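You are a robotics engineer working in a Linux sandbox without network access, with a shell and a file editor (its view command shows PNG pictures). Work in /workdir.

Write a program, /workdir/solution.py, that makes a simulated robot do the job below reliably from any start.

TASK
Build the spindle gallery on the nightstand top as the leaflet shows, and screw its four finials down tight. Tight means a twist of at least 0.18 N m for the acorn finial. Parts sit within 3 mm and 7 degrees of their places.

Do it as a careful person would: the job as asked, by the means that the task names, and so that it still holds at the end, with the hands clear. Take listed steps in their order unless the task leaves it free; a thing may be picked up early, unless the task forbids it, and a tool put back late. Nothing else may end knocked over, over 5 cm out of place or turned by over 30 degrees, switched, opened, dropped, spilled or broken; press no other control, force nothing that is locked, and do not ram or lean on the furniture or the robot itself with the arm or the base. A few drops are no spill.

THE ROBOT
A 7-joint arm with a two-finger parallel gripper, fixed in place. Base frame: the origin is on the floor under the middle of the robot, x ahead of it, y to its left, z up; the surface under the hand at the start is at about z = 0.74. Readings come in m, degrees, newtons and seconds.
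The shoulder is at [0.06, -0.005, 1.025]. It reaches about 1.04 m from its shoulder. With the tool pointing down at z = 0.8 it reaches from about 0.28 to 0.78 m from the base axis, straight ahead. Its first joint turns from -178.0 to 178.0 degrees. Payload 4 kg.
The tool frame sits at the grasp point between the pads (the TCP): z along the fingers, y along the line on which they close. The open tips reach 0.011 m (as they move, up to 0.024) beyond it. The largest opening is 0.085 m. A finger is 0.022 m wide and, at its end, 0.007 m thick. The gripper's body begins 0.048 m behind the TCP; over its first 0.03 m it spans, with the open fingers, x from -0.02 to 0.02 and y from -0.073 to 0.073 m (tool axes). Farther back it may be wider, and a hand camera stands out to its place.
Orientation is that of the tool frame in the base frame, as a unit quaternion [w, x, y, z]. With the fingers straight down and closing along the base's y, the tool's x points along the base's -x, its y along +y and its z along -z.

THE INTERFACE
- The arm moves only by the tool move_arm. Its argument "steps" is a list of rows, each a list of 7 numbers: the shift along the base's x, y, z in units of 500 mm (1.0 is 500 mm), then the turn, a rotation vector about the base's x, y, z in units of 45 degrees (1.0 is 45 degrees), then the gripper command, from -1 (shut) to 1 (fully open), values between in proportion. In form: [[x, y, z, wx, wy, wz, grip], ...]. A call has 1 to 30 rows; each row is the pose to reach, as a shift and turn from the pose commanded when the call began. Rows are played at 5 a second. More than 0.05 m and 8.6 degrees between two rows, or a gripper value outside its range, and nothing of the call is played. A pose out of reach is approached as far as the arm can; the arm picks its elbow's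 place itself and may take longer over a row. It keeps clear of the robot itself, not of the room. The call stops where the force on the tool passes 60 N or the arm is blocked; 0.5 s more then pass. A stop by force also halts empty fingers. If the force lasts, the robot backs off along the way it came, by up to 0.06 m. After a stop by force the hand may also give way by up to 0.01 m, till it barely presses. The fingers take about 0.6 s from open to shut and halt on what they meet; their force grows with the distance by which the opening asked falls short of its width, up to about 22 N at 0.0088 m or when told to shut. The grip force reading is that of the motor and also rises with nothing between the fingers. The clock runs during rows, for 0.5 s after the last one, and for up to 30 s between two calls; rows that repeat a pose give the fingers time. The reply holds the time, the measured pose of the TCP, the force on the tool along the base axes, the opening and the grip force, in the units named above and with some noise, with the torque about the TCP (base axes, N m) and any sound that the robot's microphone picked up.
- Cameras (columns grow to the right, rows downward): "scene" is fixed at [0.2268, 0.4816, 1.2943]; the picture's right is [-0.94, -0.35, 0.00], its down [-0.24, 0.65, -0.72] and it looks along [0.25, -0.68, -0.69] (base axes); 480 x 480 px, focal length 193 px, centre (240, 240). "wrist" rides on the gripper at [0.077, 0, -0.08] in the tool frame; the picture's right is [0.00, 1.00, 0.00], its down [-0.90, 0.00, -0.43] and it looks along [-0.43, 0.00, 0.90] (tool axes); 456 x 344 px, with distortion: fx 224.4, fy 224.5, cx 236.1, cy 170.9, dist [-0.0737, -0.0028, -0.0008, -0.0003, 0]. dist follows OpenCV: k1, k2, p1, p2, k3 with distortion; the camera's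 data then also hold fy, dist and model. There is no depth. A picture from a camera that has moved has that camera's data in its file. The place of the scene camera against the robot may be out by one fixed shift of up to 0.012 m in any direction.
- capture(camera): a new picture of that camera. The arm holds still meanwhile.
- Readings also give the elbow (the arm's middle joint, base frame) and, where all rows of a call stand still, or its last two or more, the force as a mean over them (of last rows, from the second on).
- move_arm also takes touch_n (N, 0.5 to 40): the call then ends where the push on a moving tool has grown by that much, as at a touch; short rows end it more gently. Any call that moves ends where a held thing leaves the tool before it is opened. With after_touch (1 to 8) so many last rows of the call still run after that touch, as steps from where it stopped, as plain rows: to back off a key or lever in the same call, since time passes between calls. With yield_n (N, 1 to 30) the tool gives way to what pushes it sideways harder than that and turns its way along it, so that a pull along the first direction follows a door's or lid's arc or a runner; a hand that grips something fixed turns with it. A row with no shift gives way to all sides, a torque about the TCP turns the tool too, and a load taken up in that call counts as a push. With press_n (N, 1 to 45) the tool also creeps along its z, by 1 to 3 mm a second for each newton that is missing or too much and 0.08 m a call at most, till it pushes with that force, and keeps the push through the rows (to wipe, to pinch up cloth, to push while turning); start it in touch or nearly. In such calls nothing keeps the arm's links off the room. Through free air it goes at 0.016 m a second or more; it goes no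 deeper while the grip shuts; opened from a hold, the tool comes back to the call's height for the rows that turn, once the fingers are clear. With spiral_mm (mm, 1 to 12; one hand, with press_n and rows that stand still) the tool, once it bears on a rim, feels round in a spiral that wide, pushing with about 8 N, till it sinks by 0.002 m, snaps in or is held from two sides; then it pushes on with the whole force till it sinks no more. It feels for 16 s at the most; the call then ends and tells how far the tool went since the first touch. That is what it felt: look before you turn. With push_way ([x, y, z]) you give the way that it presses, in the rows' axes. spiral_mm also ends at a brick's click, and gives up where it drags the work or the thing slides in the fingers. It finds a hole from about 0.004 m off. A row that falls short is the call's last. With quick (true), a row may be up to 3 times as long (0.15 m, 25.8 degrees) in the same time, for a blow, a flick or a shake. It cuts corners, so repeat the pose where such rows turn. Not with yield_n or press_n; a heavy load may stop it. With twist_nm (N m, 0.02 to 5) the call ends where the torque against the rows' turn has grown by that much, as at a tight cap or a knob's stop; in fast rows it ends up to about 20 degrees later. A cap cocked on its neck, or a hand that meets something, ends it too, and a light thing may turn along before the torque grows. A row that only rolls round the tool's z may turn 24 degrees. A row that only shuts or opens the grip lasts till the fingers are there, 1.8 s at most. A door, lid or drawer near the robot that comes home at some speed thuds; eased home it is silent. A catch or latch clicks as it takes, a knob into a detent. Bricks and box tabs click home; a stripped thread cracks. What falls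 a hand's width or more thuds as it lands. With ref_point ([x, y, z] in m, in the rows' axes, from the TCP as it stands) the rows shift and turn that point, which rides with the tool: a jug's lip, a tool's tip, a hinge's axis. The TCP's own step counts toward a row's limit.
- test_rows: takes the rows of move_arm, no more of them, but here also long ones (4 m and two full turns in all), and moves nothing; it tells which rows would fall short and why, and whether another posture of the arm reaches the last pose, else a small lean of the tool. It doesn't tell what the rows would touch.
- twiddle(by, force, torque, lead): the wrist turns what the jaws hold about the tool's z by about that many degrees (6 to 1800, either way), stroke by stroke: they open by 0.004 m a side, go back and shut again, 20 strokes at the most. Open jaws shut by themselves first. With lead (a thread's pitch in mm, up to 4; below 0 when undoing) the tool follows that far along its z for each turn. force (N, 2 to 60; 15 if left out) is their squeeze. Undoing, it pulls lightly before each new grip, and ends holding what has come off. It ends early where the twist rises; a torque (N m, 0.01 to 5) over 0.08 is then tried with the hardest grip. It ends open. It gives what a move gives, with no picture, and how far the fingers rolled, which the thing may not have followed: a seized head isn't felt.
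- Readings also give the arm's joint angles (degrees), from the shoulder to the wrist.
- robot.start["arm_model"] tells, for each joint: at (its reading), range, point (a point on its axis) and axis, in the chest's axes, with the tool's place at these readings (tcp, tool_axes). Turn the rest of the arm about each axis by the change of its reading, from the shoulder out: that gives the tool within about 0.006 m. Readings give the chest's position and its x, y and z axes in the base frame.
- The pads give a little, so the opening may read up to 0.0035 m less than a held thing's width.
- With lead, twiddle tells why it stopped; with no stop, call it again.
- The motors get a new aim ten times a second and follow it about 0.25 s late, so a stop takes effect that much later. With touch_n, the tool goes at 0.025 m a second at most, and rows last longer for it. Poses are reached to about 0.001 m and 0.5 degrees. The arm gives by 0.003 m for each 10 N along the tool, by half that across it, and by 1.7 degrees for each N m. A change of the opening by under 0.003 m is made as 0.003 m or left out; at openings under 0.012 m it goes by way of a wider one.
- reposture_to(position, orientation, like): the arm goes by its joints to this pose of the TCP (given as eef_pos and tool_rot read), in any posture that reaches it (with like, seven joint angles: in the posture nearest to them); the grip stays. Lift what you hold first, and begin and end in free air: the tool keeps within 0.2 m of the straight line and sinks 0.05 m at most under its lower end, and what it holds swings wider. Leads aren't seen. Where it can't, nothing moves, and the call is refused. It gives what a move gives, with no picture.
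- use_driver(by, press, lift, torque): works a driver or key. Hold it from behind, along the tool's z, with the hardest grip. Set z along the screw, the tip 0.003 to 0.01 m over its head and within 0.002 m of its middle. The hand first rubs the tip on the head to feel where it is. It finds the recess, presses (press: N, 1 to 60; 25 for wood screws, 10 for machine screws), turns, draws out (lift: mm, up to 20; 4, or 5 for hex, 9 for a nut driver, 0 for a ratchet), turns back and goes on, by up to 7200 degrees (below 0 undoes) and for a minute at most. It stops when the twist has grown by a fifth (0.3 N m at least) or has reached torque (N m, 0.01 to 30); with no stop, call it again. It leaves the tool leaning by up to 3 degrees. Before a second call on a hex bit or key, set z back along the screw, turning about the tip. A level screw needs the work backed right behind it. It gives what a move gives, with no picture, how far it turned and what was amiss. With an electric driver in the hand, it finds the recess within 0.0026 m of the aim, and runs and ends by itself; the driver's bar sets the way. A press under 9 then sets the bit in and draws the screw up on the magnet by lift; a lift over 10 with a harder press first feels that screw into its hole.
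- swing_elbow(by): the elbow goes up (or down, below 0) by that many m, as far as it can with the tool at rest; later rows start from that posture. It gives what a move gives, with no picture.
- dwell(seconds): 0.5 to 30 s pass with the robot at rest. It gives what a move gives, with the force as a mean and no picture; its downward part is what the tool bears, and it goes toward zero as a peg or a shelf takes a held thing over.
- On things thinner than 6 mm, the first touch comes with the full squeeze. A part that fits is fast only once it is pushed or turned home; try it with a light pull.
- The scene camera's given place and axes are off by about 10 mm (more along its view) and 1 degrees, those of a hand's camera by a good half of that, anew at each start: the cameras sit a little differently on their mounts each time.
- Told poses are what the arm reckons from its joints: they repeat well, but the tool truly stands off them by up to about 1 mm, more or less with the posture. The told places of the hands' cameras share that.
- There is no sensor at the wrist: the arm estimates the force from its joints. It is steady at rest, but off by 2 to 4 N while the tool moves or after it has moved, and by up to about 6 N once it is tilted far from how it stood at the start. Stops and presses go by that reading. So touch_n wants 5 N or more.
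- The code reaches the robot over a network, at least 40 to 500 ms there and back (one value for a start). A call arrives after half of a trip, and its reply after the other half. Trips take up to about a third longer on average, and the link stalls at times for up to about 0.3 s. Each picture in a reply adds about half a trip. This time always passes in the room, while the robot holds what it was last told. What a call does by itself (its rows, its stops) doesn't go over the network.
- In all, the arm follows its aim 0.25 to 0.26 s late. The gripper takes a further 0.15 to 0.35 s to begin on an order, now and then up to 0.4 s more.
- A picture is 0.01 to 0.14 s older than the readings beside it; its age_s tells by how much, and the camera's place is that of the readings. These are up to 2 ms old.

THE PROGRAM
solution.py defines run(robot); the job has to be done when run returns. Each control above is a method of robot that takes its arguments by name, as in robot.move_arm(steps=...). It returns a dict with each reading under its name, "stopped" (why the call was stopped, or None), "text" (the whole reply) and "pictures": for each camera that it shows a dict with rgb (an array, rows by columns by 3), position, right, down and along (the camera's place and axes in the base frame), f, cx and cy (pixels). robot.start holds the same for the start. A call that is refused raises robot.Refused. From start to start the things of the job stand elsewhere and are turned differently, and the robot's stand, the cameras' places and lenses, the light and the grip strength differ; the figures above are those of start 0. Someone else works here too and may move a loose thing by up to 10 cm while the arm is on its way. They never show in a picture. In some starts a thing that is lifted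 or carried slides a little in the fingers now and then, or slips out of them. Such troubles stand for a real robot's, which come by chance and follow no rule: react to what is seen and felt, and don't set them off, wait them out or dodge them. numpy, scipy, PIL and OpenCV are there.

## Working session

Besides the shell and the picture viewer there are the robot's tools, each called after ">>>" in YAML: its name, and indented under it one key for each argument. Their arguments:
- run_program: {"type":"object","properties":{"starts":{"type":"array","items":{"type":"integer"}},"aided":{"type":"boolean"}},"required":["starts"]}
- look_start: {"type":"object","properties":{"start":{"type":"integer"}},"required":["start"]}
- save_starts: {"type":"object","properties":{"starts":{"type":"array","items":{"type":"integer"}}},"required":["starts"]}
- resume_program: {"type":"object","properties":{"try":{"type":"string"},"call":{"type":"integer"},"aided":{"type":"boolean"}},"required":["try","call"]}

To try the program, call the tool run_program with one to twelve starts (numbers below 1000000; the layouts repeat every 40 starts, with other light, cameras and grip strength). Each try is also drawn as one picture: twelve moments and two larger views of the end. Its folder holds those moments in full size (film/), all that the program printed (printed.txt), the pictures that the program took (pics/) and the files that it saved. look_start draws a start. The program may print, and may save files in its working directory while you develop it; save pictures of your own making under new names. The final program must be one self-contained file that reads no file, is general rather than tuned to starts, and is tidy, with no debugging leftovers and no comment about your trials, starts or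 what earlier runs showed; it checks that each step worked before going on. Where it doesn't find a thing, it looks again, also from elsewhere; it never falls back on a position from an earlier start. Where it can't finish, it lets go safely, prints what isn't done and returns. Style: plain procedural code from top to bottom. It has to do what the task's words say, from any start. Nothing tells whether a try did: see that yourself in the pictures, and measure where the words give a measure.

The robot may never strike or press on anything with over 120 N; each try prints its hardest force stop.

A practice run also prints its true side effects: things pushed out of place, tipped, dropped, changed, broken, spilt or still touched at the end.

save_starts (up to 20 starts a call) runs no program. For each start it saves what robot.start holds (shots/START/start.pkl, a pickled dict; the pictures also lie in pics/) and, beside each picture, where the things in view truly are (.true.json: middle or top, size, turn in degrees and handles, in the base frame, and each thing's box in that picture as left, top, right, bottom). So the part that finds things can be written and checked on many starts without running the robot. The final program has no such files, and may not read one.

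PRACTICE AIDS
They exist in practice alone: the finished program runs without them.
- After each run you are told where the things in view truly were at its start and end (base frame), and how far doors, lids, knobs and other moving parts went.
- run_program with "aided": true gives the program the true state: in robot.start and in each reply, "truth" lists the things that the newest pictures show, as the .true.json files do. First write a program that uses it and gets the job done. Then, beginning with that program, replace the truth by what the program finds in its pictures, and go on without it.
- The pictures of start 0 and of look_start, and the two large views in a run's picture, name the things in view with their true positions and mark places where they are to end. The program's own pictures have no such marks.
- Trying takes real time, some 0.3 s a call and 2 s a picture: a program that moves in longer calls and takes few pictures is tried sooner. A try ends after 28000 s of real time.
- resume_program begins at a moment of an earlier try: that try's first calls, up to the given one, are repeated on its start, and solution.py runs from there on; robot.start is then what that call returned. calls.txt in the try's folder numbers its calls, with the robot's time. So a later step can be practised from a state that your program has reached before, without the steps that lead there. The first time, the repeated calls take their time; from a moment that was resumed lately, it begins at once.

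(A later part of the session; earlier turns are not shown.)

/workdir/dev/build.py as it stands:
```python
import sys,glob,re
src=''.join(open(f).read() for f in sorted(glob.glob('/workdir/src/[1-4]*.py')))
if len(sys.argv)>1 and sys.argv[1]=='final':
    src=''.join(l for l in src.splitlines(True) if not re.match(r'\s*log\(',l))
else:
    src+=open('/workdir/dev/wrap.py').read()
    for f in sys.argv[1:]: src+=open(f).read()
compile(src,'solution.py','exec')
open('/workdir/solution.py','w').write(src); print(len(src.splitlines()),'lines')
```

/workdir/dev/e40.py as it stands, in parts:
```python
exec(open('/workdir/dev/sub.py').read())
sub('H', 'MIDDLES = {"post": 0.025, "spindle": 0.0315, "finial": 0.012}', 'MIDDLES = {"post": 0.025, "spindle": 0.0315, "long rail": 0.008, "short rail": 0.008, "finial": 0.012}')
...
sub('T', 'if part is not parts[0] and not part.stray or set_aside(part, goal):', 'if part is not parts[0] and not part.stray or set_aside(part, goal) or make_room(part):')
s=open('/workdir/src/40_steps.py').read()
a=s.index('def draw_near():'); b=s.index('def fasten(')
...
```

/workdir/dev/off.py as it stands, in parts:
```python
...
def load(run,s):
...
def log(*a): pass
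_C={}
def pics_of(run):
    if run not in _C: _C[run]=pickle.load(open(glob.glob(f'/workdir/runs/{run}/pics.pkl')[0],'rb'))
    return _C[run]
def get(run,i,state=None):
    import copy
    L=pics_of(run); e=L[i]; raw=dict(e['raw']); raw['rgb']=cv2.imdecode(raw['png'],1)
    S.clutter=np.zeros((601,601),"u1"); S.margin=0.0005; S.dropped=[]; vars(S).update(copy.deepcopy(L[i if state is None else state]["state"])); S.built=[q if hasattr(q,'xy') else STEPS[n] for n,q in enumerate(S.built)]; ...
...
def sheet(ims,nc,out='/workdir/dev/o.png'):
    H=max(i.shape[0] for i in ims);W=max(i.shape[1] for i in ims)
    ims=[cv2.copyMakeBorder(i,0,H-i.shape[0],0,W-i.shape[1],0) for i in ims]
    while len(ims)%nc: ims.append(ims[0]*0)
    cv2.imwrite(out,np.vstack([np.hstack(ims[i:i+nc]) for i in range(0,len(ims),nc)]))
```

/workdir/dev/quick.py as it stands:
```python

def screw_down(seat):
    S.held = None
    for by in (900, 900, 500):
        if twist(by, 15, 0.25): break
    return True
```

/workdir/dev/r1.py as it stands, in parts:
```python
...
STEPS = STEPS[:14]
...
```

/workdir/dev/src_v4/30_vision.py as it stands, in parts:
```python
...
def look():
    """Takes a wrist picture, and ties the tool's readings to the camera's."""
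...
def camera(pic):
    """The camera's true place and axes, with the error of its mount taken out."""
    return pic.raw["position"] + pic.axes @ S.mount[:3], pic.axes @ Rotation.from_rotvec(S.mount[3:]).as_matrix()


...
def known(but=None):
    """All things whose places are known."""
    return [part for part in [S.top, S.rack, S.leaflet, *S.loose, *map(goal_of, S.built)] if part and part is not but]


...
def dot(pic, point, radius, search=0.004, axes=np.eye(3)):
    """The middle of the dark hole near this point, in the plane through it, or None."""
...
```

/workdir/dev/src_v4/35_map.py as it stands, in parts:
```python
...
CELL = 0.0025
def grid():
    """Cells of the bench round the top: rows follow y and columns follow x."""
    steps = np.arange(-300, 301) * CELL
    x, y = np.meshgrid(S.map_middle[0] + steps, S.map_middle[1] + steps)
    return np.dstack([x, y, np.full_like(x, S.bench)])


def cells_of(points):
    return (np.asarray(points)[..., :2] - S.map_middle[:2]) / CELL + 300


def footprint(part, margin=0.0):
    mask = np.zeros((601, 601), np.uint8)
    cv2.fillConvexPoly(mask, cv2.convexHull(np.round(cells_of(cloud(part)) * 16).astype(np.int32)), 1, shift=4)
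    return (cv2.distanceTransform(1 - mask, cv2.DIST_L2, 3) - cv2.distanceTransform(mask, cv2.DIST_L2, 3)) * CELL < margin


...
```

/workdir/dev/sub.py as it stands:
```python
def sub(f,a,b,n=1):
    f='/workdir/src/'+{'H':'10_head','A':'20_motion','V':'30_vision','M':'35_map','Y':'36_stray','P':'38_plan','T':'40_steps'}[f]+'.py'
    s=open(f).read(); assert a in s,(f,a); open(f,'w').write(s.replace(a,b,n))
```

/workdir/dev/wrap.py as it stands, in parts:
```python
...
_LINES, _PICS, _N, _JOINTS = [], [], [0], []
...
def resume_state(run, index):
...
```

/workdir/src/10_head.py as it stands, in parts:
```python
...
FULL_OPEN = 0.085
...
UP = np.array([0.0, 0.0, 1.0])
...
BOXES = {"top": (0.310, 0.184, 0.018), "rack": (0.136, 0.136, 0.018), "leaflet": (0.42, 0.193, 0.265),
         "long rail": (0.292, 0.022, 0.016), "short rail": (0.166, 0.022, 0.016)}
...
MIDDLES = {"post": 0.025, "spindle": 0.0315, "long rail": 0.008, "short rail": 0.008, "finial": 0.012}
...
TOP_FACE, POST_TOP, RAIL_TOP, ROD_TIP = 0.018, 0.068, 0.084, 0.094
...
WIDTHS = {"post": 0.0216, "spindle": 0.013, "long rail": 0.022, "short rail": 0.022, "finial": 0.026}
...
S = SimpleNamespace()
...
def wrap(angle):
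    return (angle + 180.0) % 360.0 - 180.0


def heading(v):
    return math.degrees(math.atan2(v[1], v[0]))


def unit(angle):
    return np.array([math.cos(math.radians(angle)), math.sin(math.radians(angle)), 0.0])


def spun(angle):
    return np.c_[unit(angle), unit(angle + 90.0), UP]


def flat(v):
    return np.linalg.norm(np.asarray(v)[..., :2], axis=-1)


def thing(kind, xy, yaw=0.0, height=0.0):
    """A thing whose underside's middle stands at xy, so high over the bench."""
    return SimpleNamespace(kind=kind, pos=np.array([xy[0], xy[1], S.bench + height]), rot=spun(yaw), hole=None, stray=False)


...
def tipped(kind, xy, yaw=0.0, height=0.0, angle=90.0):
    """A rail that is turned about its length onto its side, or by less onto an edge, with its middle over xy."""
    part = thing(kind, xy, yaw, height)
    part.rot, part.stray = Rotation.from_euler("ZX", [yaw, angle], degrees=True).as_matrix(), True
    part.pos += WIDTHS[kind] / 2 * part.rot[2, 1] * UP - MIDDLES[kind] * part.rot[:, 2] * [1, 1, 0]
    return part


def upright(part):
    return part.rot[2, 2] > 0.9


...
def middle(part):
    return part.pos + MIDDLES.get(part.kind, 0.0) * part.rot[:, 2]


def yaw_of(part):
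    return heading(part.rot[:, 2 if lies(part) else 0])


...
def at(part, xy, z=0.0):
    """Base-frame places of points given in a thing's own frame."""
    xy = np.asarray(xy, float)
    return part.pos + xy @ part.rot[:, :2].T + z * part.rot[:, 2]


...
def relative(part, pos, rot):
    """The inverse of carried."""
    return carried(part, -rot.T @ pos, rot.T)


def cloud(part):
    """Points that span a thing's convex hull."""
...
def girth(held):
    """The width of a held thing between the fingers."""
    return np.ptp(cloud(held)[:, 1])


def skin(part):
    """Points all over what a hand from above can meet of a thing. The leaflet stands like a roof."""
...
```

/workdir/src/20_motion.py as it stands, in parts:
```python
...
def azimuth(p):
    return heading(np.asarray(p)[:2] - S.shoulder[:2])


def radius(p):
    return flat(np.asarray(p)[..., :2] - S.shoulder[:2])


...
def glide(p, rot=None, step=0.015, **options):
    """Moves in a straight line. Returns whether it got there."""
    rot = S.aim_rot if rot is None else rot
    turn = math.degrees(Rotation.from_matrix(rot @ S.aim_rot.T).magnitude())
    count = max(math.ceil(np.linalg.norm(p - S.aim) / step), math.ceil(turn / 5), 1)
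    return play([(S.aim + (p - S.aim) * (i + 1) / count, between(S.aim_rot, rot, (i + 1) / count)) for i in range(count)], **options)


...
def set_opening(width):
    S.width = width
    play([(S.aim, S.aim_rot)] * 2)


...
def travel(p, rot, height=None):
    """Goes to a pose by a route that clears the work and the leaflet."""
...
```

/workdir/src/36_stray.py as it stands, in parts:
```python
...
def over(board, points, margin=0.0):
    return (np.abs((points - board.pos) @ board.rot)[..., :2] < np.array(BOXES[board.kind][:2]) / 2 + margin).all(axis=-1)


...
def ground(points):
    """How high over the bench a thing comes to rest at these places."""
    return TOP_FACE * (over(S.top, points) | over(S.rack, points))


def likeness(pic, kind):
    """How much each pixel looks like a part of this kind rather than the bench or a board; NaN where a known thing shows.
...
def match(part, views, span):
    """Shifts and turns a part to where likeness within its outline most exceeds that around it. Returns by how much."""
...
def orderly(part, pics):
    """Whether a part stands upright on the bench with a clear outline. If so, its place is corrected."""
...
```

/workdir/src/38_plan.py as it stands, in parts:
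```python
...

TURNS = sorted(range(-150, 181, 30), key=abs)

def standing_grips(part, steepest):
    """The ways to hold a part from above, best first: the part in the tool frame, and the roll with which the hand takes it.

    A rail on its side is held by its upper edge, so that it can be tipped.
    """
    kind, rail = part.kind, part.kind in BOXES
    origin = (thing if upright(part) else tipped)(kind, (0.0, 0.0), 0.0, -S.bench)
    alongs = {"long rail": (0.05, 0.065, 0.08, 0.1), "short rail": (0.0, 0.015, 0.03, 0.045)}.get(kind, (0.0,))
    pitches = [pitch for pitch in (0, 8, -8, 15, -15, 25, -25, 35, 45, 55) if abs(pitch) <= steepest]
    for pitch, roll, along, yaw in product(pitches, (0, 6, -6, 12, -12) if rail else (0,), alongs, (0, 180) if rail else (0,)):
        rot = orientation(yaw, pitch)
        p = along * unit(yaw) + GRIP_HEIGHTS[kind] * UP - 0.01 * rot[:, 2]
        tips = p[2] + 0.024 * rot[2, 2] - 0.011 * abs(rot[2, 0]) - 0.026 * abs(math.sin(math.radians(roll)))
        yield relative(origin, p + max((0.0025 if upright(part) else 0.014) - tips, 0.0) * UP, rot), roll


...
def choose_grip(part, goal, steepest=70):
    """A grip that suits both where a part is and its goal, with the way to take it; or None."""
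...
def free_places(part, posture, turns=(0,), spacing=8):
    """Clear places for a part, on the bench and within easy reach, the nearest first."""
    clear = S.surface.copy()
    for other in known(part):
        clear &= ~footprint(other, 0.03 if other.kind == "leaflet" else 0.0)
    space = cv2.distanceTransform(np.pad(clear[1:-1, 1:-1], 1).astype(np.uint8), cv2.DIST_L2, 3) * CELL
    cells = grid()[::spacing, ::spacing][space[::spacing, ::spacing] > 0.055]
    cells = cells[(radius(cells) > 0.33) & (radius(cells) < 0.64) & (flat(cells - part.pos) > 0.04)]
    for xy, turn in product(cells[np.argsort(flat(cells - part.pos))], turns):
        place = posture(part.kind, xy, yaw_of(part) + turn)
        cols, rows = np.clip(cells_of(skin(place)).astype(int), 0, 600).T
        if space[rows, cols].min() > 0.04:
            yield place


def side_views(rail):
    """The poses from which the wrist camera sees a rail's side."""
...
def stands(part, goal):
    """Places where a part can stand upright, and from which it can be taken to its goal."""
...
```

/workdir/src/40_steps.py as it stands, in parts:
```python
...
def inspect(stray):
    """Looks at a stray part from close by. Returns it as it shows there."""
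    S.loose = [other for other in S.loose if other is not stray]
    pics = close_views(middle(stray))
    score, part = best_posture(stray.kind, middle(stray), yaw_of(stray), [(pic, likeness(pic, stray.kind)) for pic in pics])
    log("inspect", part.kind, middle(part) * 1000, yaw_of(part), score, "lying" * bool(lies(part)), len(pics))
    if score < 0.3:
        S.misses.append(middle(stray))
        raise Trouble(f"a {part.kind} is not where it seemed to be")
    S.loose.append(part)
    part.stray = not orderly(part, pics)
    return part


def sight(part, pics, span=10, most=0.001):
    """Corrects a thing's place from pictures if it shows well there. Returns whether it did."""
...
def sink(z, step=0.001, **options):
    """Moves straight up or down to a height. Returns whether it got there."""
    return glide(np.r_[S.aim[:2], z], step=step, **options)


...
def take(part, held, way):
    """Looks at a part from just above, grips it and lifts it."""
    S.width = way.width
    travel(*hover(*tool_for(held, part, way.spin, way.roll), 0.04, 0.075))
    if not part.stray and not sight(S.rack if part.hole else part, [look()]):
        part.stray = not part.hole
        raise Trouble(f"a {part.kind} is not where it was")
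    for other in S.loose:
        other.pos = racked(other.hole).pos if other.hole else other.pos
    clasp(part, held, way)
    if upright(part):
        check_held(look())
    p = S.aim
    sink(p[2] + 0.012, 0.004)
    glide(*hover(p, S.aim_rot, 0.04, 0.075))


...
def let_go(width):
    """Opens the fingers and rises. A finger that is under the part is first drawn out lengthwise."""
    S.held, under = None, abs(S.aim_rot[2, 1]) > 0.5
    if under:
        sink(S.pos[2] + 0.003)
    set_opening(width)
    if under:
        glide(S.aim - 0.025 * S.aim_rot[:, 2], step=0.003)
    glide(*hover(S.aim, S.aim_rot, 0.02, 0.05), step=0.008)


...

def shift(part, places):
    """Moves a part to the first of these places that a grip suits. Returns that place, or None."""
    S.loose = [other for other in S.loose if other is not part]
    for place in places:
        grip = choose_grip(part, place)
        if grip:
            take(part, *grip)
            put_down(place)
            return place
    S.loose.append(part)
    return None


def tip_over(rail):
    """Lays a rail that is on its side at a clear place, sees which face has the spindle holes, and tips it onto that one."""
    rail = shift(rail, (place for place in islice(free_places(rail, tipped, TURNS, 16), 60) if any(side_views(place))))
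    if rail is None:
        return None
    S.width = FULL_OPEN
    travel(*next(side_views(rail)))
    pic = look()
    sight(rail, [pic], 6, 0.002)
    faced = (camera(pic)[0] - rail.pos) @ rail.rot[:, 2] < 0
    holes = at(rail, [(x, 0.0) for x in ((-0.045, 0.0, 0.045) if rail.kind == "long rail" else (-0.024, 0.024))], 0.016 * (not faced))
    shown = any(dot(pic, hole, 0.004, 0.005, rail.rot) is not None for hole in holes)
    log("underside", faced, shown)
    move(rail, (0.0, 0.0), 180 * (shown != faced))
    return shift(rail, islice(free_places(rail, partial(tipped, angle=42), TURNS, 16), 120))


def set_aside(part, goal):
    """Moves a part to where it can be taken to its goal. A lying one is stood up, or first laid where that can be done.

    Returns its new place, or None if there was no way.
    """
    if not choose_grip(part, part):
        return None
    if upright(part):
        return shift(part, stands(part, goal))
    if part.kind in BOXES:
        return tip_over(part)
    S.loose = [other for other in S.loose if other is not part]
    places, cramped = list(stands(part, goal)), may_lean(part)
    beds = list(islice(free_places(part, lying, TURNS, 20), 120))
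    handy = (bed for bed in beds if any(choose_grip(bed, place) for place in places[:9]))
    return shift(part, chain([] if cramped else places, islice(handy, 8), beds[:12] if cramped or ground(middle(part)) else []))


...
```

```bash
cd /workdir && sed -i 's/def shift(part, places)/def relocate(part, places)/; s/= shift(rail/= relocate(rail/; s/return shift(/return relocate(/' src/40_steps.py && grep -H "inspect .* rail" runs/03[1-4]*/log.txt | cut -c1-120 && cat > dev/t40.py <<'EOF'
exec(open('/workdir/dev/off.py').read())
import re
for f in sorted(glob.glob('/workdir/runs/03[1-4]*/log.txt')):
    run=f.split('/')[-2]; n=0
    for l in open(f):
        m=re.match(r'\[c\d+ p(\d+)\] inspect (\w+ rail) \[(.*?)\] (\S+) (\S+) +(\d)',l)
        if not m or n>=4: continue
        n+=1
        i=int(m[1]); kind=m[2]; xy=np.array(m[3].split(),float)/1000; yaw=float(m[4]); k=int(m[6])
        pics=[get(run,j,i) for j in range(i-k+1,i+1)]
        views=[(p,likeness(p,kind)) for p in pics]
        h=ground(np.r_[xy[:2],0.])
        a,b=thing(kind,xy,yaw,h),tipped(kind,xy,yaw,h)
        sa,sb=match(a,views,0.008),match(b,views,0.008)
        T=[t for p in pics for t in p.truth or [] if t['name']==kind and flat(np.array(t['centre'])-xy)<0.08][:1]
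        print(run,i,kind,'up %.2f side %.2f'%(sa,sb),middle(b)*1000,[(t['centre'],t['tilt']) for t in T])
    _C.clear()
EOF
python3 dev/t40.py
```

```text
runs/031_start18/log.txt:[c610 p107] inspect long rail [433.68 524.33 758.06] -235.1 0.44  3
runs/031_start18/log.txt:[c637 p120] inspect long rail [433.68 524.33 758.06] -235.1 0.456  3
runs/031_start18/log.txt:[c664 p133] inspect long rail [432.98 525.13 758.06] -235.2 0.441  3
runs/031_start18/log.txt:[c691 p146] inspect long rail [432.98 524.83 758.06] -235.2 0.444  3
runs/031_start20/log.txt:[c716 p165] inspect short rail [434.09 -64.62 740.04] 8.78 0.494  3
runs/031_start20/log.txt:[c789 p194] inspect short rail [433.29 -63.42 740.04] 9.55 0.504  3
runs/031_start20/log.txt:[c893 p239] inspect short rail [415.49 -66.32 740.04] 9.04 0.382  3
runs/031_start20/log.txt:[c999 p284] inspect short rail [404.09 -65.92 740.04] 9.04 0.328  3
runs/031_start20/log.txt:[c1106 p329] inspect short rail [434.09 -60.82 740.04] 8.78 0.514  3
runs/031_start20/log.txt:[c1211 p374] inspect short rail [457.59 -53.22 740.04] 8.52 0.281  3
runs/031_start20/log.txt:[c1340 p423] inspect short rail [369.39 -66.32 740.04] 7.49 0.237  3
runs/031_start38/log.txt:[c583 p114] inspect long rail [489.73 265.96 758.04] 89.3 0.573  3
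runs/033_start18/log.txt:[c668 p115] inspect long rail [361.01 487.31 758.07] -238.5 0.621  3
runs/033_start18/log.txt:[c1528 p369] inspect long rail [491.11 525.01 740.07] -240.1 0.0184  3
runs/033_start18/log.txt:[c1622 p414] inspect long rail [434.91 623.91 740.07] -242.9 0.0228  3
runs/033_start18/log.txt:[c1717 p459] inspect long rail [484.51 541.21 740.07] -241.6 0.0156  3
runs/033_start18/log.txt:[c1811 p504] inspect long rail [455.41 587.41 740.07] -239.4 0.0217  3
runs/033_start18/log.txt:[c1994 p591] inspect long rail [467.61 558.11 740.07] -242.9 0.0123  3
runs/033_start21/log.txt:[c675 p130] inspect long rail [377.57 476.54 758.05] -224.7 0.476  3
runs/033_start21/log.txt:[c702 p143] inspect long rail [377.57 476.54 758.05] -224.7 0.485  3
runs/033_start21/log.txt:[c729 p156] inspect long rail [378.07 476.54 758.05] -224.5 0.471  3
runs/033_start21/log.txt:[c756 p169] inspect long rail [377.57 476.54 758.05] -224.7 0.477  3
runs/033_start21/log.txt:[c1266 p264] inspect long rail [421.77 538.34 740.05] -222.7 0.000313  3
runs/033_start21/log.txt:[c1361 p309] inspect long rail [390.27 543.94 740.05] -229.6 0.00413  3
runs/033_start21/log.txt:[c1456 p354] inspect long rail [442.17 487.14 740.05] -229.6 0.0154  3
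runs/033_start21/log.txt:[c1551 p399] inspect long rail [442.57 519.54 740.05] -222.7 0.000429  3
runs/033_start23/log.txt:[c940 p189] inspect long rail [486.37 196.91 758.04] -268.3 0.446  3
runs/033_start23/log.txt:[c967 p202] inspect long rail [486.27 214.51 758.04] -268.3 0.463  3
runs/033_start23/log.txt:[c994 p215] inspect long rail [486.27 214.91 758.04] -268.0 0.455  3
runs/033_start23/log.txt:[c1021 p228] inspect long rail [486.27 214.51 758.04] -268.0 0.466  3
runs/034_start18/log.txt:[c772 p133] inspect long rail [368.06 478.44 758.06] -230.2 0.46  3
runs/034_start18/log.txt:[c840 p162] inspect long rail [393.46 448.84 758.06] -230.7 0.417  3
runs/034_start18/log.txt:[c910 p191] inspect long rail [355.86 497.64 758.06] -230.4 0.425  3
runs/034_start18/log.txt:[c981 p220] inspect long rail [423.46 416.34 758.06] -231.8 0.344  3
runs/034_start18/log.txt:[c1052 p249] inspect long rail [356.06 503.44 758.06] -231.1 0.359  3
runs/034_start18/log.txt:[c1121 p278] inspect long rail [350.46 513.04 758.06] -230.5 0.356  3
runs/034_start18/log.txt:[c1193 p307] inspect long rail [336.56 531.54 758.06] -230.1 0.323  3
runs/034_start18/log.txt:[c1262 p336] inspect long rail [388.76 471.04 758.06] -230.6 0.479  3
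runs/034_start18/log.txt:[c1365 p381] inspect long rail [390.36 471.94 758.06] -231.2 0.486  3
runs/034_start23/log.txt:[c956 p185] inspect long rail [488.73 194.81 758.03] -269.7 0.418  3
runs/034_start31/log.txt:[c995 p159] inspect short rail [423.28  -8.38 740.04] 10.6 0.532  3
runs/034_start31/log.txt:[c1002 p162] inspect short rail [425.28  -8.38 740.04] 10.6 0.539  3
031_start18 107 long rail up 0.44 side 0.26 [433.68 521.93 769.06] [([0.428, 0.529, 0.766], 0)]
031_start18 120 long rail up 0.46 side 0.28 [433.68 521.13 769.06] [([0.428, 0.529, 0.766], 0)]
031_start18 133 long rail up 0.44 side 0.27 [432.98 521.13 769.06] [([0.428, 0.529, 0.766], 0)]
031_start18 146 long rail up 0.44 side 0.27 [433.78 520.03 769.06] [([0.428, 0.529, 0.766], 0)]
031_start20 165 short rail up 0.49 side 0.73 [435.29 -65.82 751.04] [([0.435, -0.066, 0.751], 90)]
031_start20 194 short rail up 0.50 side 0.74 [435.29 -64.22 751.04] [([0.435, -0.064, 0.751], 90)]
031_start20 239 short rail up 0.38 side 0.52 [414.29 -66.32 751.04] [([0.434, -0.063, 0.751], 90)]
031_start20 284 short rail up 0.34 side 0.44 [403.69 -65.12 751.04] [([0.435, -0.06, 0.751], 90)]
031_start38 114 long rail up 0.57 side 0.36 [489.73 271.56 769.04] [([0.488, 0.257, 0.766], 0)]
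033_start18 115 long rail up 0.62 side 0.39 [357.81 492.11 769.07] [([0.361, 0.486, 0.766], 180)]
033_start18 369 long rail up 0.08 side 0.13 [483.11 515.01 751.07] [([0.467, 0.512, 0.822], 180)]
033_start18 414 long rail up 0.02 side 0.03 [434.11 619.91 751.07] []
033_start18 459 long rail up 0.03 side 0.11 [473.71 530.01 751.07] [([0.467, 0.512, 0.822], 180)]
033_start21 130 long rail up 0.48 side 0.29 [379.57 469.74 769.05] [([0.377, 0.475, 0.766], 180)]
033_start21 143 long rail up 0.48 side 0.28 [380.37 468.94 769.05] [([0.377, 0.475, 0.766], 180)]
033_start21 156 long rail up 0.47 side 0.28 [379.27 470.14 769.05] [([0.377, 0.475, 0.766], 180)]
033_start21 169 long rail up 0.48 side 0.29 [379.57 469.74 769.05] [([0.377, 0.475, 0.766], 180)]
033_start23 189 long rail up 0.45 side 0.31 [488.37 188.11 769.04] [([0.487, 0.204, 0.766], 0)]
033_start23 202 long rail up 0.46 side 0.30 [487.47 217.71 769.04] [([0.487, 0.204, 0.766], 0)]
033_start23 215 long rail up 0.46 side 0.30 [487.47 217.71 769.04] [([0.487, 0.204, 0.766], 0)]
033_start23 228 long rail up 0.47 side 0.31 [487.47 218.11 769.04] [([0.487, 0.204, 0.766], 0)]
034_start18 133 long rail up 0.46 side 0.57 [363.26 483.24 769.06] [([0.363, 0.482, 0.769], 90)]
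034_start18 162 long rail up 0.42 side 0.42 [388.66 454.44 769.06] [([0.364, 0.483, 0.769], 90)]
034_start18 191 long rail up 0.43 side 0.46 [350.26 503.24 769.06] [([0.365, 0.484, 0.769], 90)]
034_start18 220 long rail up 0.34 side 0.36 [421.46 417.54 769.06] []
034_start23 185 long rail up 0.42 side 0.28 [489.93 185.21 769.03] [([0.489, 0.201, 0.766], 0)]
034_start31 159 short rail up 0.53 side 0.78 [427.28  -8.38 751.04] []
034_start31 162 short rail up 0.54 side 0.79 [427.28  -8.38 751.04] []
```

```bash
cd /workdir && cat > dev/e41.py <<'EOF'
exec(open('/workdir/dev/sub.py').read())
s=open('/workdir/src/40_steps.py').read()
a=s.index('def tip_over('); b=s.index('def set_aside(')
s=s[:a]+'''def right_rail(rail):
    """Lays a stray rail at a clear place and sees which face has the spindle holes. Unless that is the lowest, tips it toward it."""
    kind, angle = rail.kind, 180 if upright(rail) else 90
    places = islice(free_places(rail, thing if upright(rail) else tipped, TURNS, 16), 60)
    rail = relocate(rail, (place for place in places if any(side_views(place))))
    if rail is None:
        return None
    S.width = FULL_OPEN
    travel(*next(side_views(rail)))
    pic = look()
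    sight(rail, [pic], 6, 0.002)
    postures = [tipped(kind, middle(rail), yaw_of(rail) + turn, 0.0, angle) for turn in (0, 180)]
    facing, averted = sorted(postures, key=lambda posture: (camera(pic)[0] - posture.pos) @ posture.rot[:, 2])
    holes = at(facing, [(x, 0.0) for x in ((-0.045, 0.0, 0.045) if kind == "long rail" else (-0.024, 0.024))])
    shown = any(dot(pic, hole, 0.004, 0.005, facing.rot) is not None for hole in holes)
    log("underside", angle, shown)
    if upright(rail) and not shown:
        return rail
    vars(rail).update(vars(facing if shown else averted))
    return relocate(rail, islice(free_places(rail, partial(tipped, angle=angle - 50), TURNS, 16), 120))


'''+s[b:]
open('/workdir/src/40_steps.py','w').write(s)
sub('T', '''    if upright(part):
        return relocate(part, stands(part, goal))
    if part.kind in BOXES:
        return tip_over(part)
''', '''    if part.kind in BOXES and part.stray:
        return right_rail(part)
    if upright(part):
        return relocate(part, stands(part, goal))
''')
sub('T', '''    """Opens the fingers and rises. A finger that is under the part is first drawn out lengthwise."""
    S.held, under = None, abs(S.aim_rot[2, 1]) > 0.5
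    if under:
        sink(S.pos[2] + 0.003)
    set_opening(width)
    if under:
        glide(S.aim - 0.025 * S.aim_rot[:, 2], step=0.003)
''', '''    """Opens the fingers and rises. From a rail that stands on an edge they first draw back level, which tips it over."""
    if abs(S.aim_rot[2, 1]) > 0.5:
        width, S.held = girth(S.held) + 0.003, None
        set_opening(width)
        glide(S.aim - 0.03 * unit(heading(S.aim_rot[:, 2])), step=0.002)
    S.held = None
    set_opening(width)
''')
sub('T', 'part.stray = not orderly(part, pics)\n    return part', 'part.stray = not orderly(part, pics) or part.kind in BOXES and part.kind in S.dropped\n    return part')
sub('P', '''    A rail on its side is held by its upper edge, so that it can be tipped.
    """
    kind, rail = part.kind, part.kind in BOXES
    origin = (thing if upright(part) else tipped)(kind, (0.0, 0.0), 0.0, -S.bench)
''', '''    An overturned rail is held by its uppermost part, so that it can be tipped.
    """
    kind, rail, heights = part.kind, part.kind in BOXES, cloud(part)[:, 2]
    origin = relative(part, np.r_[middle(part)[:2], heights.min()], spun(yaw_of(part)))
    least = 0.0025 if upright(part) else np.ptp(heights) - 0.006
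''')
sub('P', 'max((0.0025 if upright(part) else 0.014) - tips, 0.0)', 'max(least - tips, 0.0)')
sub('H', '''    """A rail that is turned about its length onto its side, or by less onto an edge, with its middle over xy."""
    part = thing(kind, xy, yaw, height)
    part.rot, part.stray = Rotation.from_euler("ZX", [yaw, angle], degrees=True).as_matrix(), True
    part.pos += WIDTHS[kind] / 2 * part.rot[2, 1] * UP - MIDDLES[kind] * part.rot[:, 2] * [1, 1, 0]
''', '''    """A rail that is turned about its length by an angle, with its middle over xy."""
    part = thing(kind, xy, yaw, height)
    part.rot, part.stray = Rotation.from_euler("ZX", [yaw, angle], degrees=True).as_matrix(), True
    part.pos += (part.pos[2] - cloud(part)[:, 2].min()) * UP - MIDDLES[kind] * part.rot[:, 2] * [1, 1, 0]
''')
EOF
python3 dev/e41.py; cat > dev/t41.py <<'EOF'
exec(open('/workdir/dev/off.py').read())
# hole detection on side views
for run,idx,st in (('034_start31',range(173,182),162),('031_start20',range(150,165),165)):
    for i in idx:
        p=get(run,i,st); 
        kind='short rail'
        rail=tipped(kind,(0.427,-0.008) if '31' in run[4:] else (0.435,-0.066),9)
        S.loose=[q for q in S.loose if flat(q.pos-rail.pos)>0.03]
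        ok=sight(rail,[p],6,0.002)
        postures = [tipped(kind, middle(rail), yaw_of(rail) + turn, 0.0, 90) for turn in (0, 180)]
        facing, averted = sorted(postures, key=lambda posture: (camera(p)[0] - posture.pos) @ posture.rot[:, 2])
        d=camera(p)[0]-facing.pos
        print(run,i,ok,'facing',facing.rot[:2,2],'dist %.2f cos %.2f'%(np.linalg.norm(d),-d@facing.rot[:,2]/np.linalg.norm(d)),[dot(p,h,0.004,0.005,facing.rot) is not None for h in at(facing,[(-0.024,0),(0.024,0),(-0.072,0),(0.072,0)])])
for run,i,kind,xy,yaw in (('033_start18',115,'long rail',(0.361,0.486),-238.5),('033_start21',130,'long rail',(0.377,0.475),-224.7),('033_start23',189,'long rail',(0.487,0.204),-268.3)):
    for j in range(i-2,i+1):
        p=get(run,j,i); f=tipped(kind,xy,yaw,0.018,180)
        print(run,j,[dot(p,h,0.004,0.005,f.rot) is not None for h in at(f,[(x,0) for x in (-0.09,-0.045,0,0.045,0.09)])])
EOF
python3 dev/t41.py; python3 dev/v.py 1 3 033_start18:113,114,115 034_start31:173,176,179
```

```text
034_start31 173 True facing [ 0.17 -0.99] dist 0.21 cos 0.67 [True, False, True, False]
034_start31 174 True facing [-0.16  0.99] dist 0.21 cos 0.68 [False, False, True, True]
034_start31 175 True facing [-0.16  0.99] dist 0.18 cos 0.65 [False, False, True, True]
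034_start31 176 True facing [ 0.17 -0.99] dist 0.26 cos 0.59 [True, False, False, False]
034_start31 177 True facing [-0.16  0.99] dist 0.26 cos 0.59 [False, False, True, True]
034_start31 178 True facing [-0.16  0.99] dist 0.24 cos 0.54 [False, False, True, True]
034_start31 179 True facing [ 0.17 -0.99] dist 0.25 cos 0.55 [True, False, True, False]
034_start31 180 True facing [ 0.17 -0.99] dist 0.24 cos 0.79 [True, False, True, False]
034_start31 181 True facing [-0.16  0.99] dist 0.22 cos 0.69 [False, False, False, True]
031_start20 150 False facing [ 0.16 -0.99] dist 0.49 cos 0.12 [False, False, False, False]
031_start20 151 True facing [-0.14  0.99] dist 0.48 cos 0.35 [True, True, False, False]
031_start20 152 False facing [-0.16  0.99] dist 0.56 cos 0.66 [False, False, False, False]
031_start20 153 True facing [-0.13  0.99] dist 0.45 cos 0.51 [True, True, False, False]
031_start20 154 True facing [ 0.14 -0.99] dist 0.40 cos -0.02 [False, False, False, False]
031_start20 155 True facing [ 0.14 -0.99] dist 0.48 cos 0.58 [False, False, False, False]
031_start20 156 False facing [ 0.16 -0.99] dist 0.64 cos 0.78 [False, False, False, True]
031_start20 157 True facing [ 0.23 -0.97] dist 0.28 cos 0.61 [True, False, True, False]
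031_start20 158 False facing [ 0.16 -0.99] dist 0.26 cos 0.31 [False, False, False, False]
031_start20 159 True facing [ 0.19 -0.98] dist 0.36 cos 0.75 [False, False, False, False]
031_start20 160 False facing [ 0.16 -0.99] dist 0.43 cos 0.90 [False, False, False, False]
031_start20 161 False facing [ 0.16 -0.99] dist 0.53 cos 0.95 [False, False, False, False]
031_start20 162 False facing [ 0.16 -0.99] dist 0.50 cos 0.93 [False, False, False, False]
031_start20 163 True facing [-0.14  0.99] dist 0.18 cos 0.38 [True, True, False, True]
031_start20 164 True facing [ 0.14 -0.99] dist 0.18 cos 0.34 [False, False, True, True]
033_start18 113 [True, True, True, True, True]
033_start18 114 [True, True, True, True, True]
033_start18 115 [True, True, True, True, True]
033_start21 128 [True, True, True, True, True]
033_start21 129 [True, True, True, True, True]
033_start21 130 [True, True, True, True, True]
033_start23 187 [False, False, False, False, False]
033_start23 188 [False, False, False, False, False]
033_start23 189 [False, False, False, False, False]
```

View /workdir/dev/o.png

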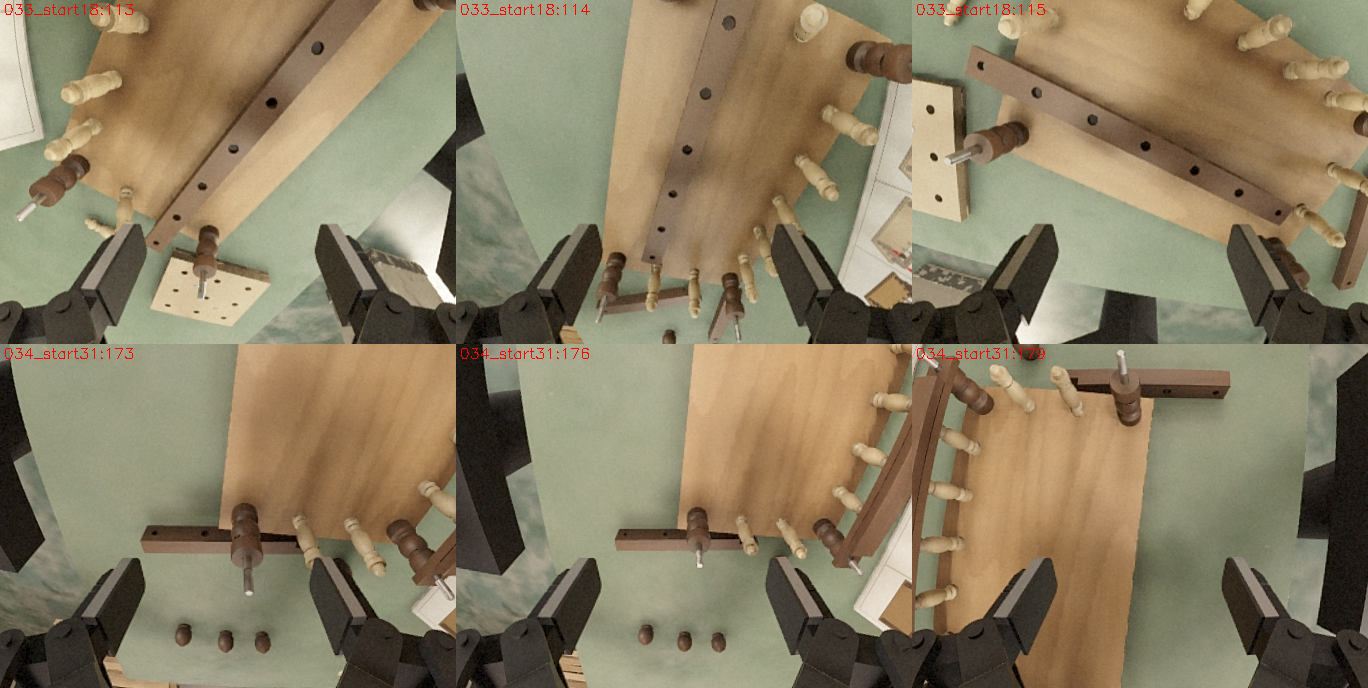

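```bash
cd /workdir && cat dev/r1.py; grep -n "found long\|INJECT long" runs/033_start18/log.txt | head -3; sed -n '660,664p' runs/033_start18/calls.txt | cut -c1-100; cat > dev/r2.py <<'EOF'

resume_state('033_start18', 112)
def after_resume():
    S.dropped = ['long rail']; S.shaken = True
    S.loose = [q for q in S.loose if q.kind != 'long rail'] + [thing('long rail', (0.361, 0.487), -238.5, TOP_FACE)]
    S.loose[-1].stray = True
    del STEPS[14:]
    print([(q.kind, q.stray) for q in S.loose], len(S.built))
EOF
cat > dev/truth.py <<'EOF'

_NAME={'corner post':'post','turned spindle':'spindle','acorn finial':'finial','long rail':'long rail','short rail':'short rail'}
_inspect = inspect
def inspect(stray):
    try:
        return _inspect(stray)
    finally:
        for t in _PICS[-1]['truth'] or []:
            if _NAME.get(t['name']) == stray.kind and flat(middle(stray) - t['centre']) < 0.06: log('truth', stray.kind, np.array(t['centre']) * 1000, t['yaw'], t['tilt'])
EOF
python3 dev/build.py dev/truth.py dev/quick.py dev/r2.py; python3 - <<'EOF'
import pickle
L=pickle.load(open('/workdir/runs/033_start18/pics.pkl','rb'))
print([(i,L[i]['call']) for i in range(110,116)])
EOF
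```

```text
resume_state('031_start31', 152)
STEPS = STEPS[:14]
def unwind():
    log('before', S.reply['joint angles'], S.reply['elbow'])
    note(S.robot.swing_elbow(by=0.4)); S.aim, S.aim_rot = S.pos, S.rot
    log('swung', S.reply['joint angles'], S.reply['elbow'], S.reply['text'][:300])
def recover(*a): raise RuntimeError
3:[c38 p17] found long rail [265.64 397.85 740.07] 0.689  
177:[c632 p102] INJECT long rail 13
185:[c661 p112] found long rail [360.21 488.11 758.07] 0.485  stray
660 1310.4 s move_arm
661 1310.6 s capture
662 1321.1 s move_arm
663 1321.3 s capture
664 1326.1 s move_arm
1728 lines
[(110, 657), (111, 659), (112, 661), (113, 663), (114, 666), (115, 668)]
```

>>> resume_program:
  try: "033_start18"
  call: 661
  aided: true

```text
start 18: the program ran to its end; ended at 2079 s after 357 calls; force stops 0; side effects: none; picture: runs/035_start18/film.png
truly, at the start (base frame, m): nightstand top middle [0.405, 0.475, 0.787], turned -58.0 degrees; corner post middle [0.6, 0.122, 0.765], turned 85.0 degrees; corner post middle [0.638, 0.066, 0.765], turned 48.0 degrees; corner post middle [0.566, 0.172, 0.765], turned 151.0 degrees; corner post middle [0.674, 0.348, 0.765], turned -80.0 degrees; turned spindle middle [0.088, 0.612, 0.783], turned -45.0 degrees; turned spindle middle [0.12, 0.58, 0.783], turned -45.0 degrees; turned spindle middle [0.152, 0.548, 0.783], turned -45.0 degrees; turned spindle middle [0.12, 0.644, 0.783], turned -45.0 degrees; turned spindle middle [0.152, 0.612, 0.783], turned -45.0 degrees; turned spindle middle [0.184, 0.58, 0.783], turned -45.0 degrees; turned spindle middle [0.152, 0.675, 0.783], turned -45.0 degrees; turned spindle middle [0.184, 0.644, 0.783], turned -45.0 degrees; turned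 spindle middle [0.215, 0.612, 0.783], turned -45.0 degrees; long rail middle [0.267, 0.397, 0.748], turned -45.0 degrees; short rail middle [0.518, 0.261, 0.748], turned 65.0 degrees
truly, at the end (base frame, m): nightstand top middle [0.405, 0.475, 0.787], turned -58.0 degrees; corner post middle [0.538, 0.4, 0.783], turned 81.0 degrees; corner post middle [0.271, 0.551, 0.783], turned 175.0 degrees; corner post middle [0.393, 0.628, 0.783], turned -148.0 degrees; corner post middle [0.416, 0.323, 0.783], turned 145.0 degrees; turned spindle middle [0.49, 0.476, 0.783], turned -63.0 degrees; turned spindle middle [0.441, 0.552, 0.783], turned -63.0 degrees; turned spindle middle [0.417, 0.59, 0.783], turned -53.0 degrees; turned spindle middle [0.344, 0.597, 0.784], turned -72.0 degrees; turned spindle middle [0.514, 0.438, 0.783], turned -52.0 degrees; turned spindle middle [0.465, 0.514, 0.783], turned -63.0 degrees; turned spindle middle [0.497, 0.374, 0.783], turned -83.0 degrees; turned spindle middle [0.3, 0.671, 0.747], turned -65.0 degrees; turned spindle middle [0.457, 0.349, 0.783], turned 176.0 degrees; long rail middle [0.654, 0.085, 0.748], turned 152.0 degrees; short rail middle [0.518, 0.261, 0.748], turned 65.0 degrees
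[('short rail', False), ('short rail', False), ('finial', False), ('finial', False), ('finial', False), ('finial', False), ('long rail', True)] 13
Trouble: no grip suits a long rail.
Trouble: no grip suits a long rail.
Trouble: no grip suits a long rail.
Trouble: no grip suits a long rail.
Trouble: no grip suits a long rail.
Trouble: no grip suits a long rail.
Trouble: no grip suits a long rail.
Trouble: no grip suits a long rail.
Trouble: no grip suits a long rail.
Trouble: no grip suits a long rail.
Stopped: a long rail could not be put in its place.
Not done: the long rail at (0.0, 0.072) on the top.
13 built; 10 troubles; [c357 p152] END 2079.3 cpu 55.6
```

```bash
cd /workdir && head -24 runs/035_start18/log.txt | cut -c1-170; cat > dev/t42.py <<'EOF'
exec(open('/workdir/dev/off.py').read())
def state(run,i):
    p=get(run,i); e=pics_of(run)[i]; S.surface=e['surface']; S.reply={'opening':0.085}; return p
if __name__=='__main__':
  state('035_start18',8)
  print([(q.kind,q.pos,upright(q)) for q in S.loose if q.kind=='long rail'])
  rail=tipped('long rail',(0.654,0.085),152,0,180)
  S.loose=[q for q in S.loose if q.kind!='long rail']
  t=time.time()
  for n,place in enumerate(islice(free_places(rail, partial(tipped, angle=130), TURNS, 16), 120)):
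    g=choose_grip(rail,place)
    print(n,middle(place),yaw_of(place)-azimuth(place.pos),g and vars(g[1]),time.time()-t)
    if n>8: break
EOF
python3 dev/t42.py
```

```text
[c1 p0] STEP long rail (0 0.072) 0 1310.6
[c8 p3] inspect long rail [361.   487.   766.07] 121.5 0.611  3
[c8 p3] truth long rail [361. 486. 766.] -59 180
[c13 p3] gripped long rail 0.021 0 0 0.036 0.022 [0.17 0.33 0.24] [ 0.6  62.57  0.78 58.93 -0.    0.  ] 1339.4
[c14 p4] in hand [1.01 0.57 0.  ] [-50.19  -0.    26.74]
[c20 p4] put down long rail None [0.14 0.1  0.3 ] [  0.64   5.54   0.77 -34.04  -0.     0.  ] 0.018 stopped in row 12: TOUCH
[c24 p5] sight long rail 0.89 0.271 [-0.05 -0.22] -0.00893
[c24 p5] underside 180 True
[c32 p8] inspect long rail [654.36  85.09 748.07] -28.5 0.829  3
[c32 p8] truth long rail [654.  85. 748.] 152.0 180
[c32 p8] TROUBLE no grip suits a long rail
[c32 p8] STEP long rail (0 0.072) 1 1383.6
[c53 p18] leaflet 0.851
[c53 p18] found long rail [655.21  86.31 748.07] 0.664  stray
[c53 p18] survey {'post': 0, 'spindle': 0, 'long rail': 0, 'short rail': 0, 'finial': 0}
[c61 p21] inspect long rail [654.01  85.51 748.07] 151.6 0.837  3
[c61 p21] truth long rail [654.  85. 748.] 152.0 180
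[c68 p24] inspect long rail [654.14  85.44 748.07] 151.6 0.843  3
[c68 p24] truth long rail [654.  85. 748.] 152.0 180
[c68 p24] TROUBLE no grip suits a long rail
[c68 p24] STEP long rail (0 0.072) 2 1460.8
[c89 p34] leaflet 0.853
[c89 p34] found long rail [655.21  86.31 748.07] 0.67  stray
[c89 p34] survey {'post': 0, 'spindle': 0, 'long rail': 0, 'short rail': 0, 'finial': 0}
[]
```

```bash
cd /workdir && cat > dev/e42.py <<'EOF'
exec(open('/workdir/dev/sub.py').read())
sub('P', '''    """Clear places for a part, on the bench and within easy reach, the nearest first."""''', '''    """Clear places for a part, on the bench and within easy reach: the roomy ones first, and of those the nearest."""''')
sub('P', '''    cells = grid()[::spacing, ::spacing][space[::spacing, ::spacing] > 0.055]
    cells = cells[(radius(cells) > 0.33) & (radius(cells) < 0.64) & (flat(cells - part.pos) > 0.04)]
    for xy, turn in product(cells[np.argsort(flat(cells - part.pos))], turns):
        place = posture(part.kind, xy, yaw_of(part) + turn)
        cols, rows = np.clip(cells_of(skin(place)).astype(int), 0, 600).T
        if space[rows, cols].min() > 0.04:
            yield place
''', '''    for least, most in ((0.04, 1.0), (0.02, 0.04)):
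        cells = grid()[::spacing, ::spacing][space[::spacing, ::spacing] > least + 0.015]
        cells = cells[(radius(cells) > 0.33) & (radius(cells) < 0.64) & (flat(cells - part.pos) > 0.04 * (not part.stray))]
        for xy, turn in product(cells[np.argsort(flat(cells - part.pos))], turns):
            place = posture(part.kind, xy, yaw_of(part) + turn)
            cols, rows = np.clip(cells_of(skin(place)).astype(int), 0, 600).T
            if least < space[rows, cols].min() <= most:
                yield place
''')
sub('P', 'TURNS = sorted(range(-150, 181, 30), key=abs)', 'TURNS = sorted(range(-150, 181, 30), key=abs)')
EOF
python3 dev/e42.py; cat > dev/t42.py <<'EOF'
exec(open('/workdir/dev/off.py').read())
def state(run,i):
    p=get(run,i); e=pics_of(run)[i]; S.surface=e['surface']; S.reply={'opening':0.085}; return p
def chart(extra=()):
    im=np.zeros((601,601,3),'u1'); im[S.surface]=(60,110,60)
    for q in known(): im[footprint(q)]=(60,120,200) if q.kind!='leaflet' else (200,200,200)
    for q in extra: im[footprint(q)]=(255,0,255)
    for r in (0.33,0.64): cv2.circle(im,tuple(int(v) for v in cells_of(S.shoulder)),int(r/CELL),(255,255,0),1)
    return im[::-1].copy()
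if __name__=='__main__':
  ims=[]
  for run,i in (('035_start18',8),('034_start23',190),('034_start31',162),('034_start27',300)):
    state(run,i)
    S.loose=[q for q in S.loose if q.kind!='long rail']
    for a in (180,90):
      rail=tipped('long rail',(0.654,0.085) if '18' in run else S.top.pos,152,0,a)
      rail=next(free_places(rail,partial(tipped,angle=a),TURNS,8))
      t=time.time()
      for n,place in enumerate(islice(free_places(rail, partial(tipped, angle=a-50), TURNS, 8), 300)):
        g=choose_grip(rail,place)
        if g: break
      print(run,a,n,middle(place),wrap(yaw_of(place)-azimuth(place.pos)),g and vars(g[1]),time.time()-t)
    ims.append(chart([place]))
  sheet(ims,2)
EOF
python3 dev/t42.py
```

```text
035_start18 180 0 [0.67 0.09 0.75] 144.5563159206605 {'worth': np.float64(0.007900353061733685), 'free': np.float64(0.024399878106549908), 'spin': 0, 'roll': 0, 'width': np.float64(0.03600000000000006)} 0.10987710952758789
035_start18 90 0 [0.65 0.09 0.75] 144.2308111886295 {'worth': np.float64(0.00790977319087951), 'free': np.float64(0.04677669383647605), 'spin': 0, 'roll': 0, 'width': np.float64(0.030000000000000075)} 0.1347036361694336
034_start23 180 0 [0.39 0.1  0.75] 74.141289990225 {'worth': np.float64(0.007700684602207615), 'free': np.float64(0.013686648425793202), 'spin': 0, 'roll': 0, 'width': np.float64(0.036000000000000025)} 8.611162900924683
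034_start23 90 0 [0.39 0.12 0.75] 71.02360836826352 {'worth': np.float64(0.007652018662758887), 'free': np.float64(0.02257591678784873), 'spin': 0, 'roll': 0, 'width': np.float64(0.030000000000000006)} 8.246050357818604
034_start31 180 0 [ 0.49 -0.08  0.75] -18.052700433299663 {'worth': np.float64(0.00797922047942513), 'free': np.float64(0.032363266979857266), 'spin': 0, 'roll': 0, 'width': np.float64(0.03600000000000006)} 0.13271450996398926
034_start31 90 0 [ 0.45 -0.06  0.75] -19.782118067938598 {'worth': np.float64(0.007971909008684934), 'free': np.float64(0.026695949821306637), 'spin': 180, 'roll': 0, 'width': np.float64(0.030000000000000082)} 0.1388533115386963
034_start27 180 0 [0.59 0.25 0.75] 66.50170717372714 {'worth': np.float64(0.007614068347377611), 'free': np.float64(0.046649464215244116), 'spin': 180, 'roll': 0, 'width': np.float64(0.03600000000000005)} 2.1190216541290283
034_start27 90 0 [0.51 0.19 0.75] 129.49823753154988 {'worth': np.float64(0.007736811594390059), 'free': np.float64(0.09587423723227409), 'spin': 0, 'roll': 0, 'width': np.float64(0.03000000000000007)} 0.4661555290222168
```

View /workdir/dev/o.png

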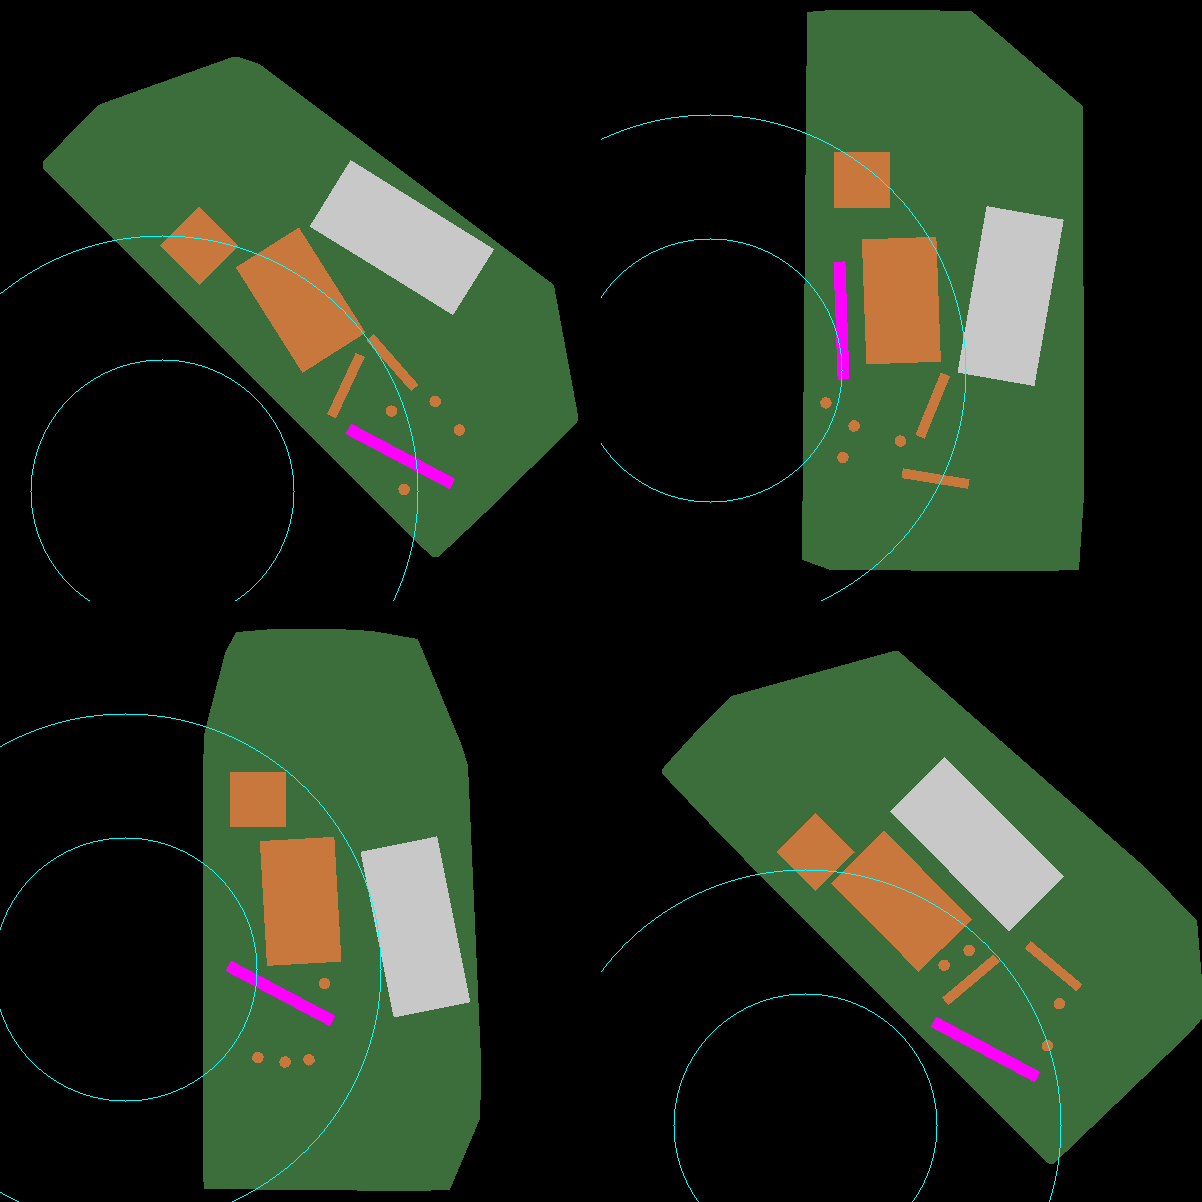

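```bash
cd /workdir && sed -i 's/else tipped, TURNS, 16), 60)/else tipped, TURNS), 60)/; s/angle=angle - 50), TURNS, 16), 120)/angle=angle - 50), TURNS), 120)/' src/40_steps.py && python3 dev/build.py dev/truth.py dev/quick.py dev/r2.py
```

```text
1729 lines
```

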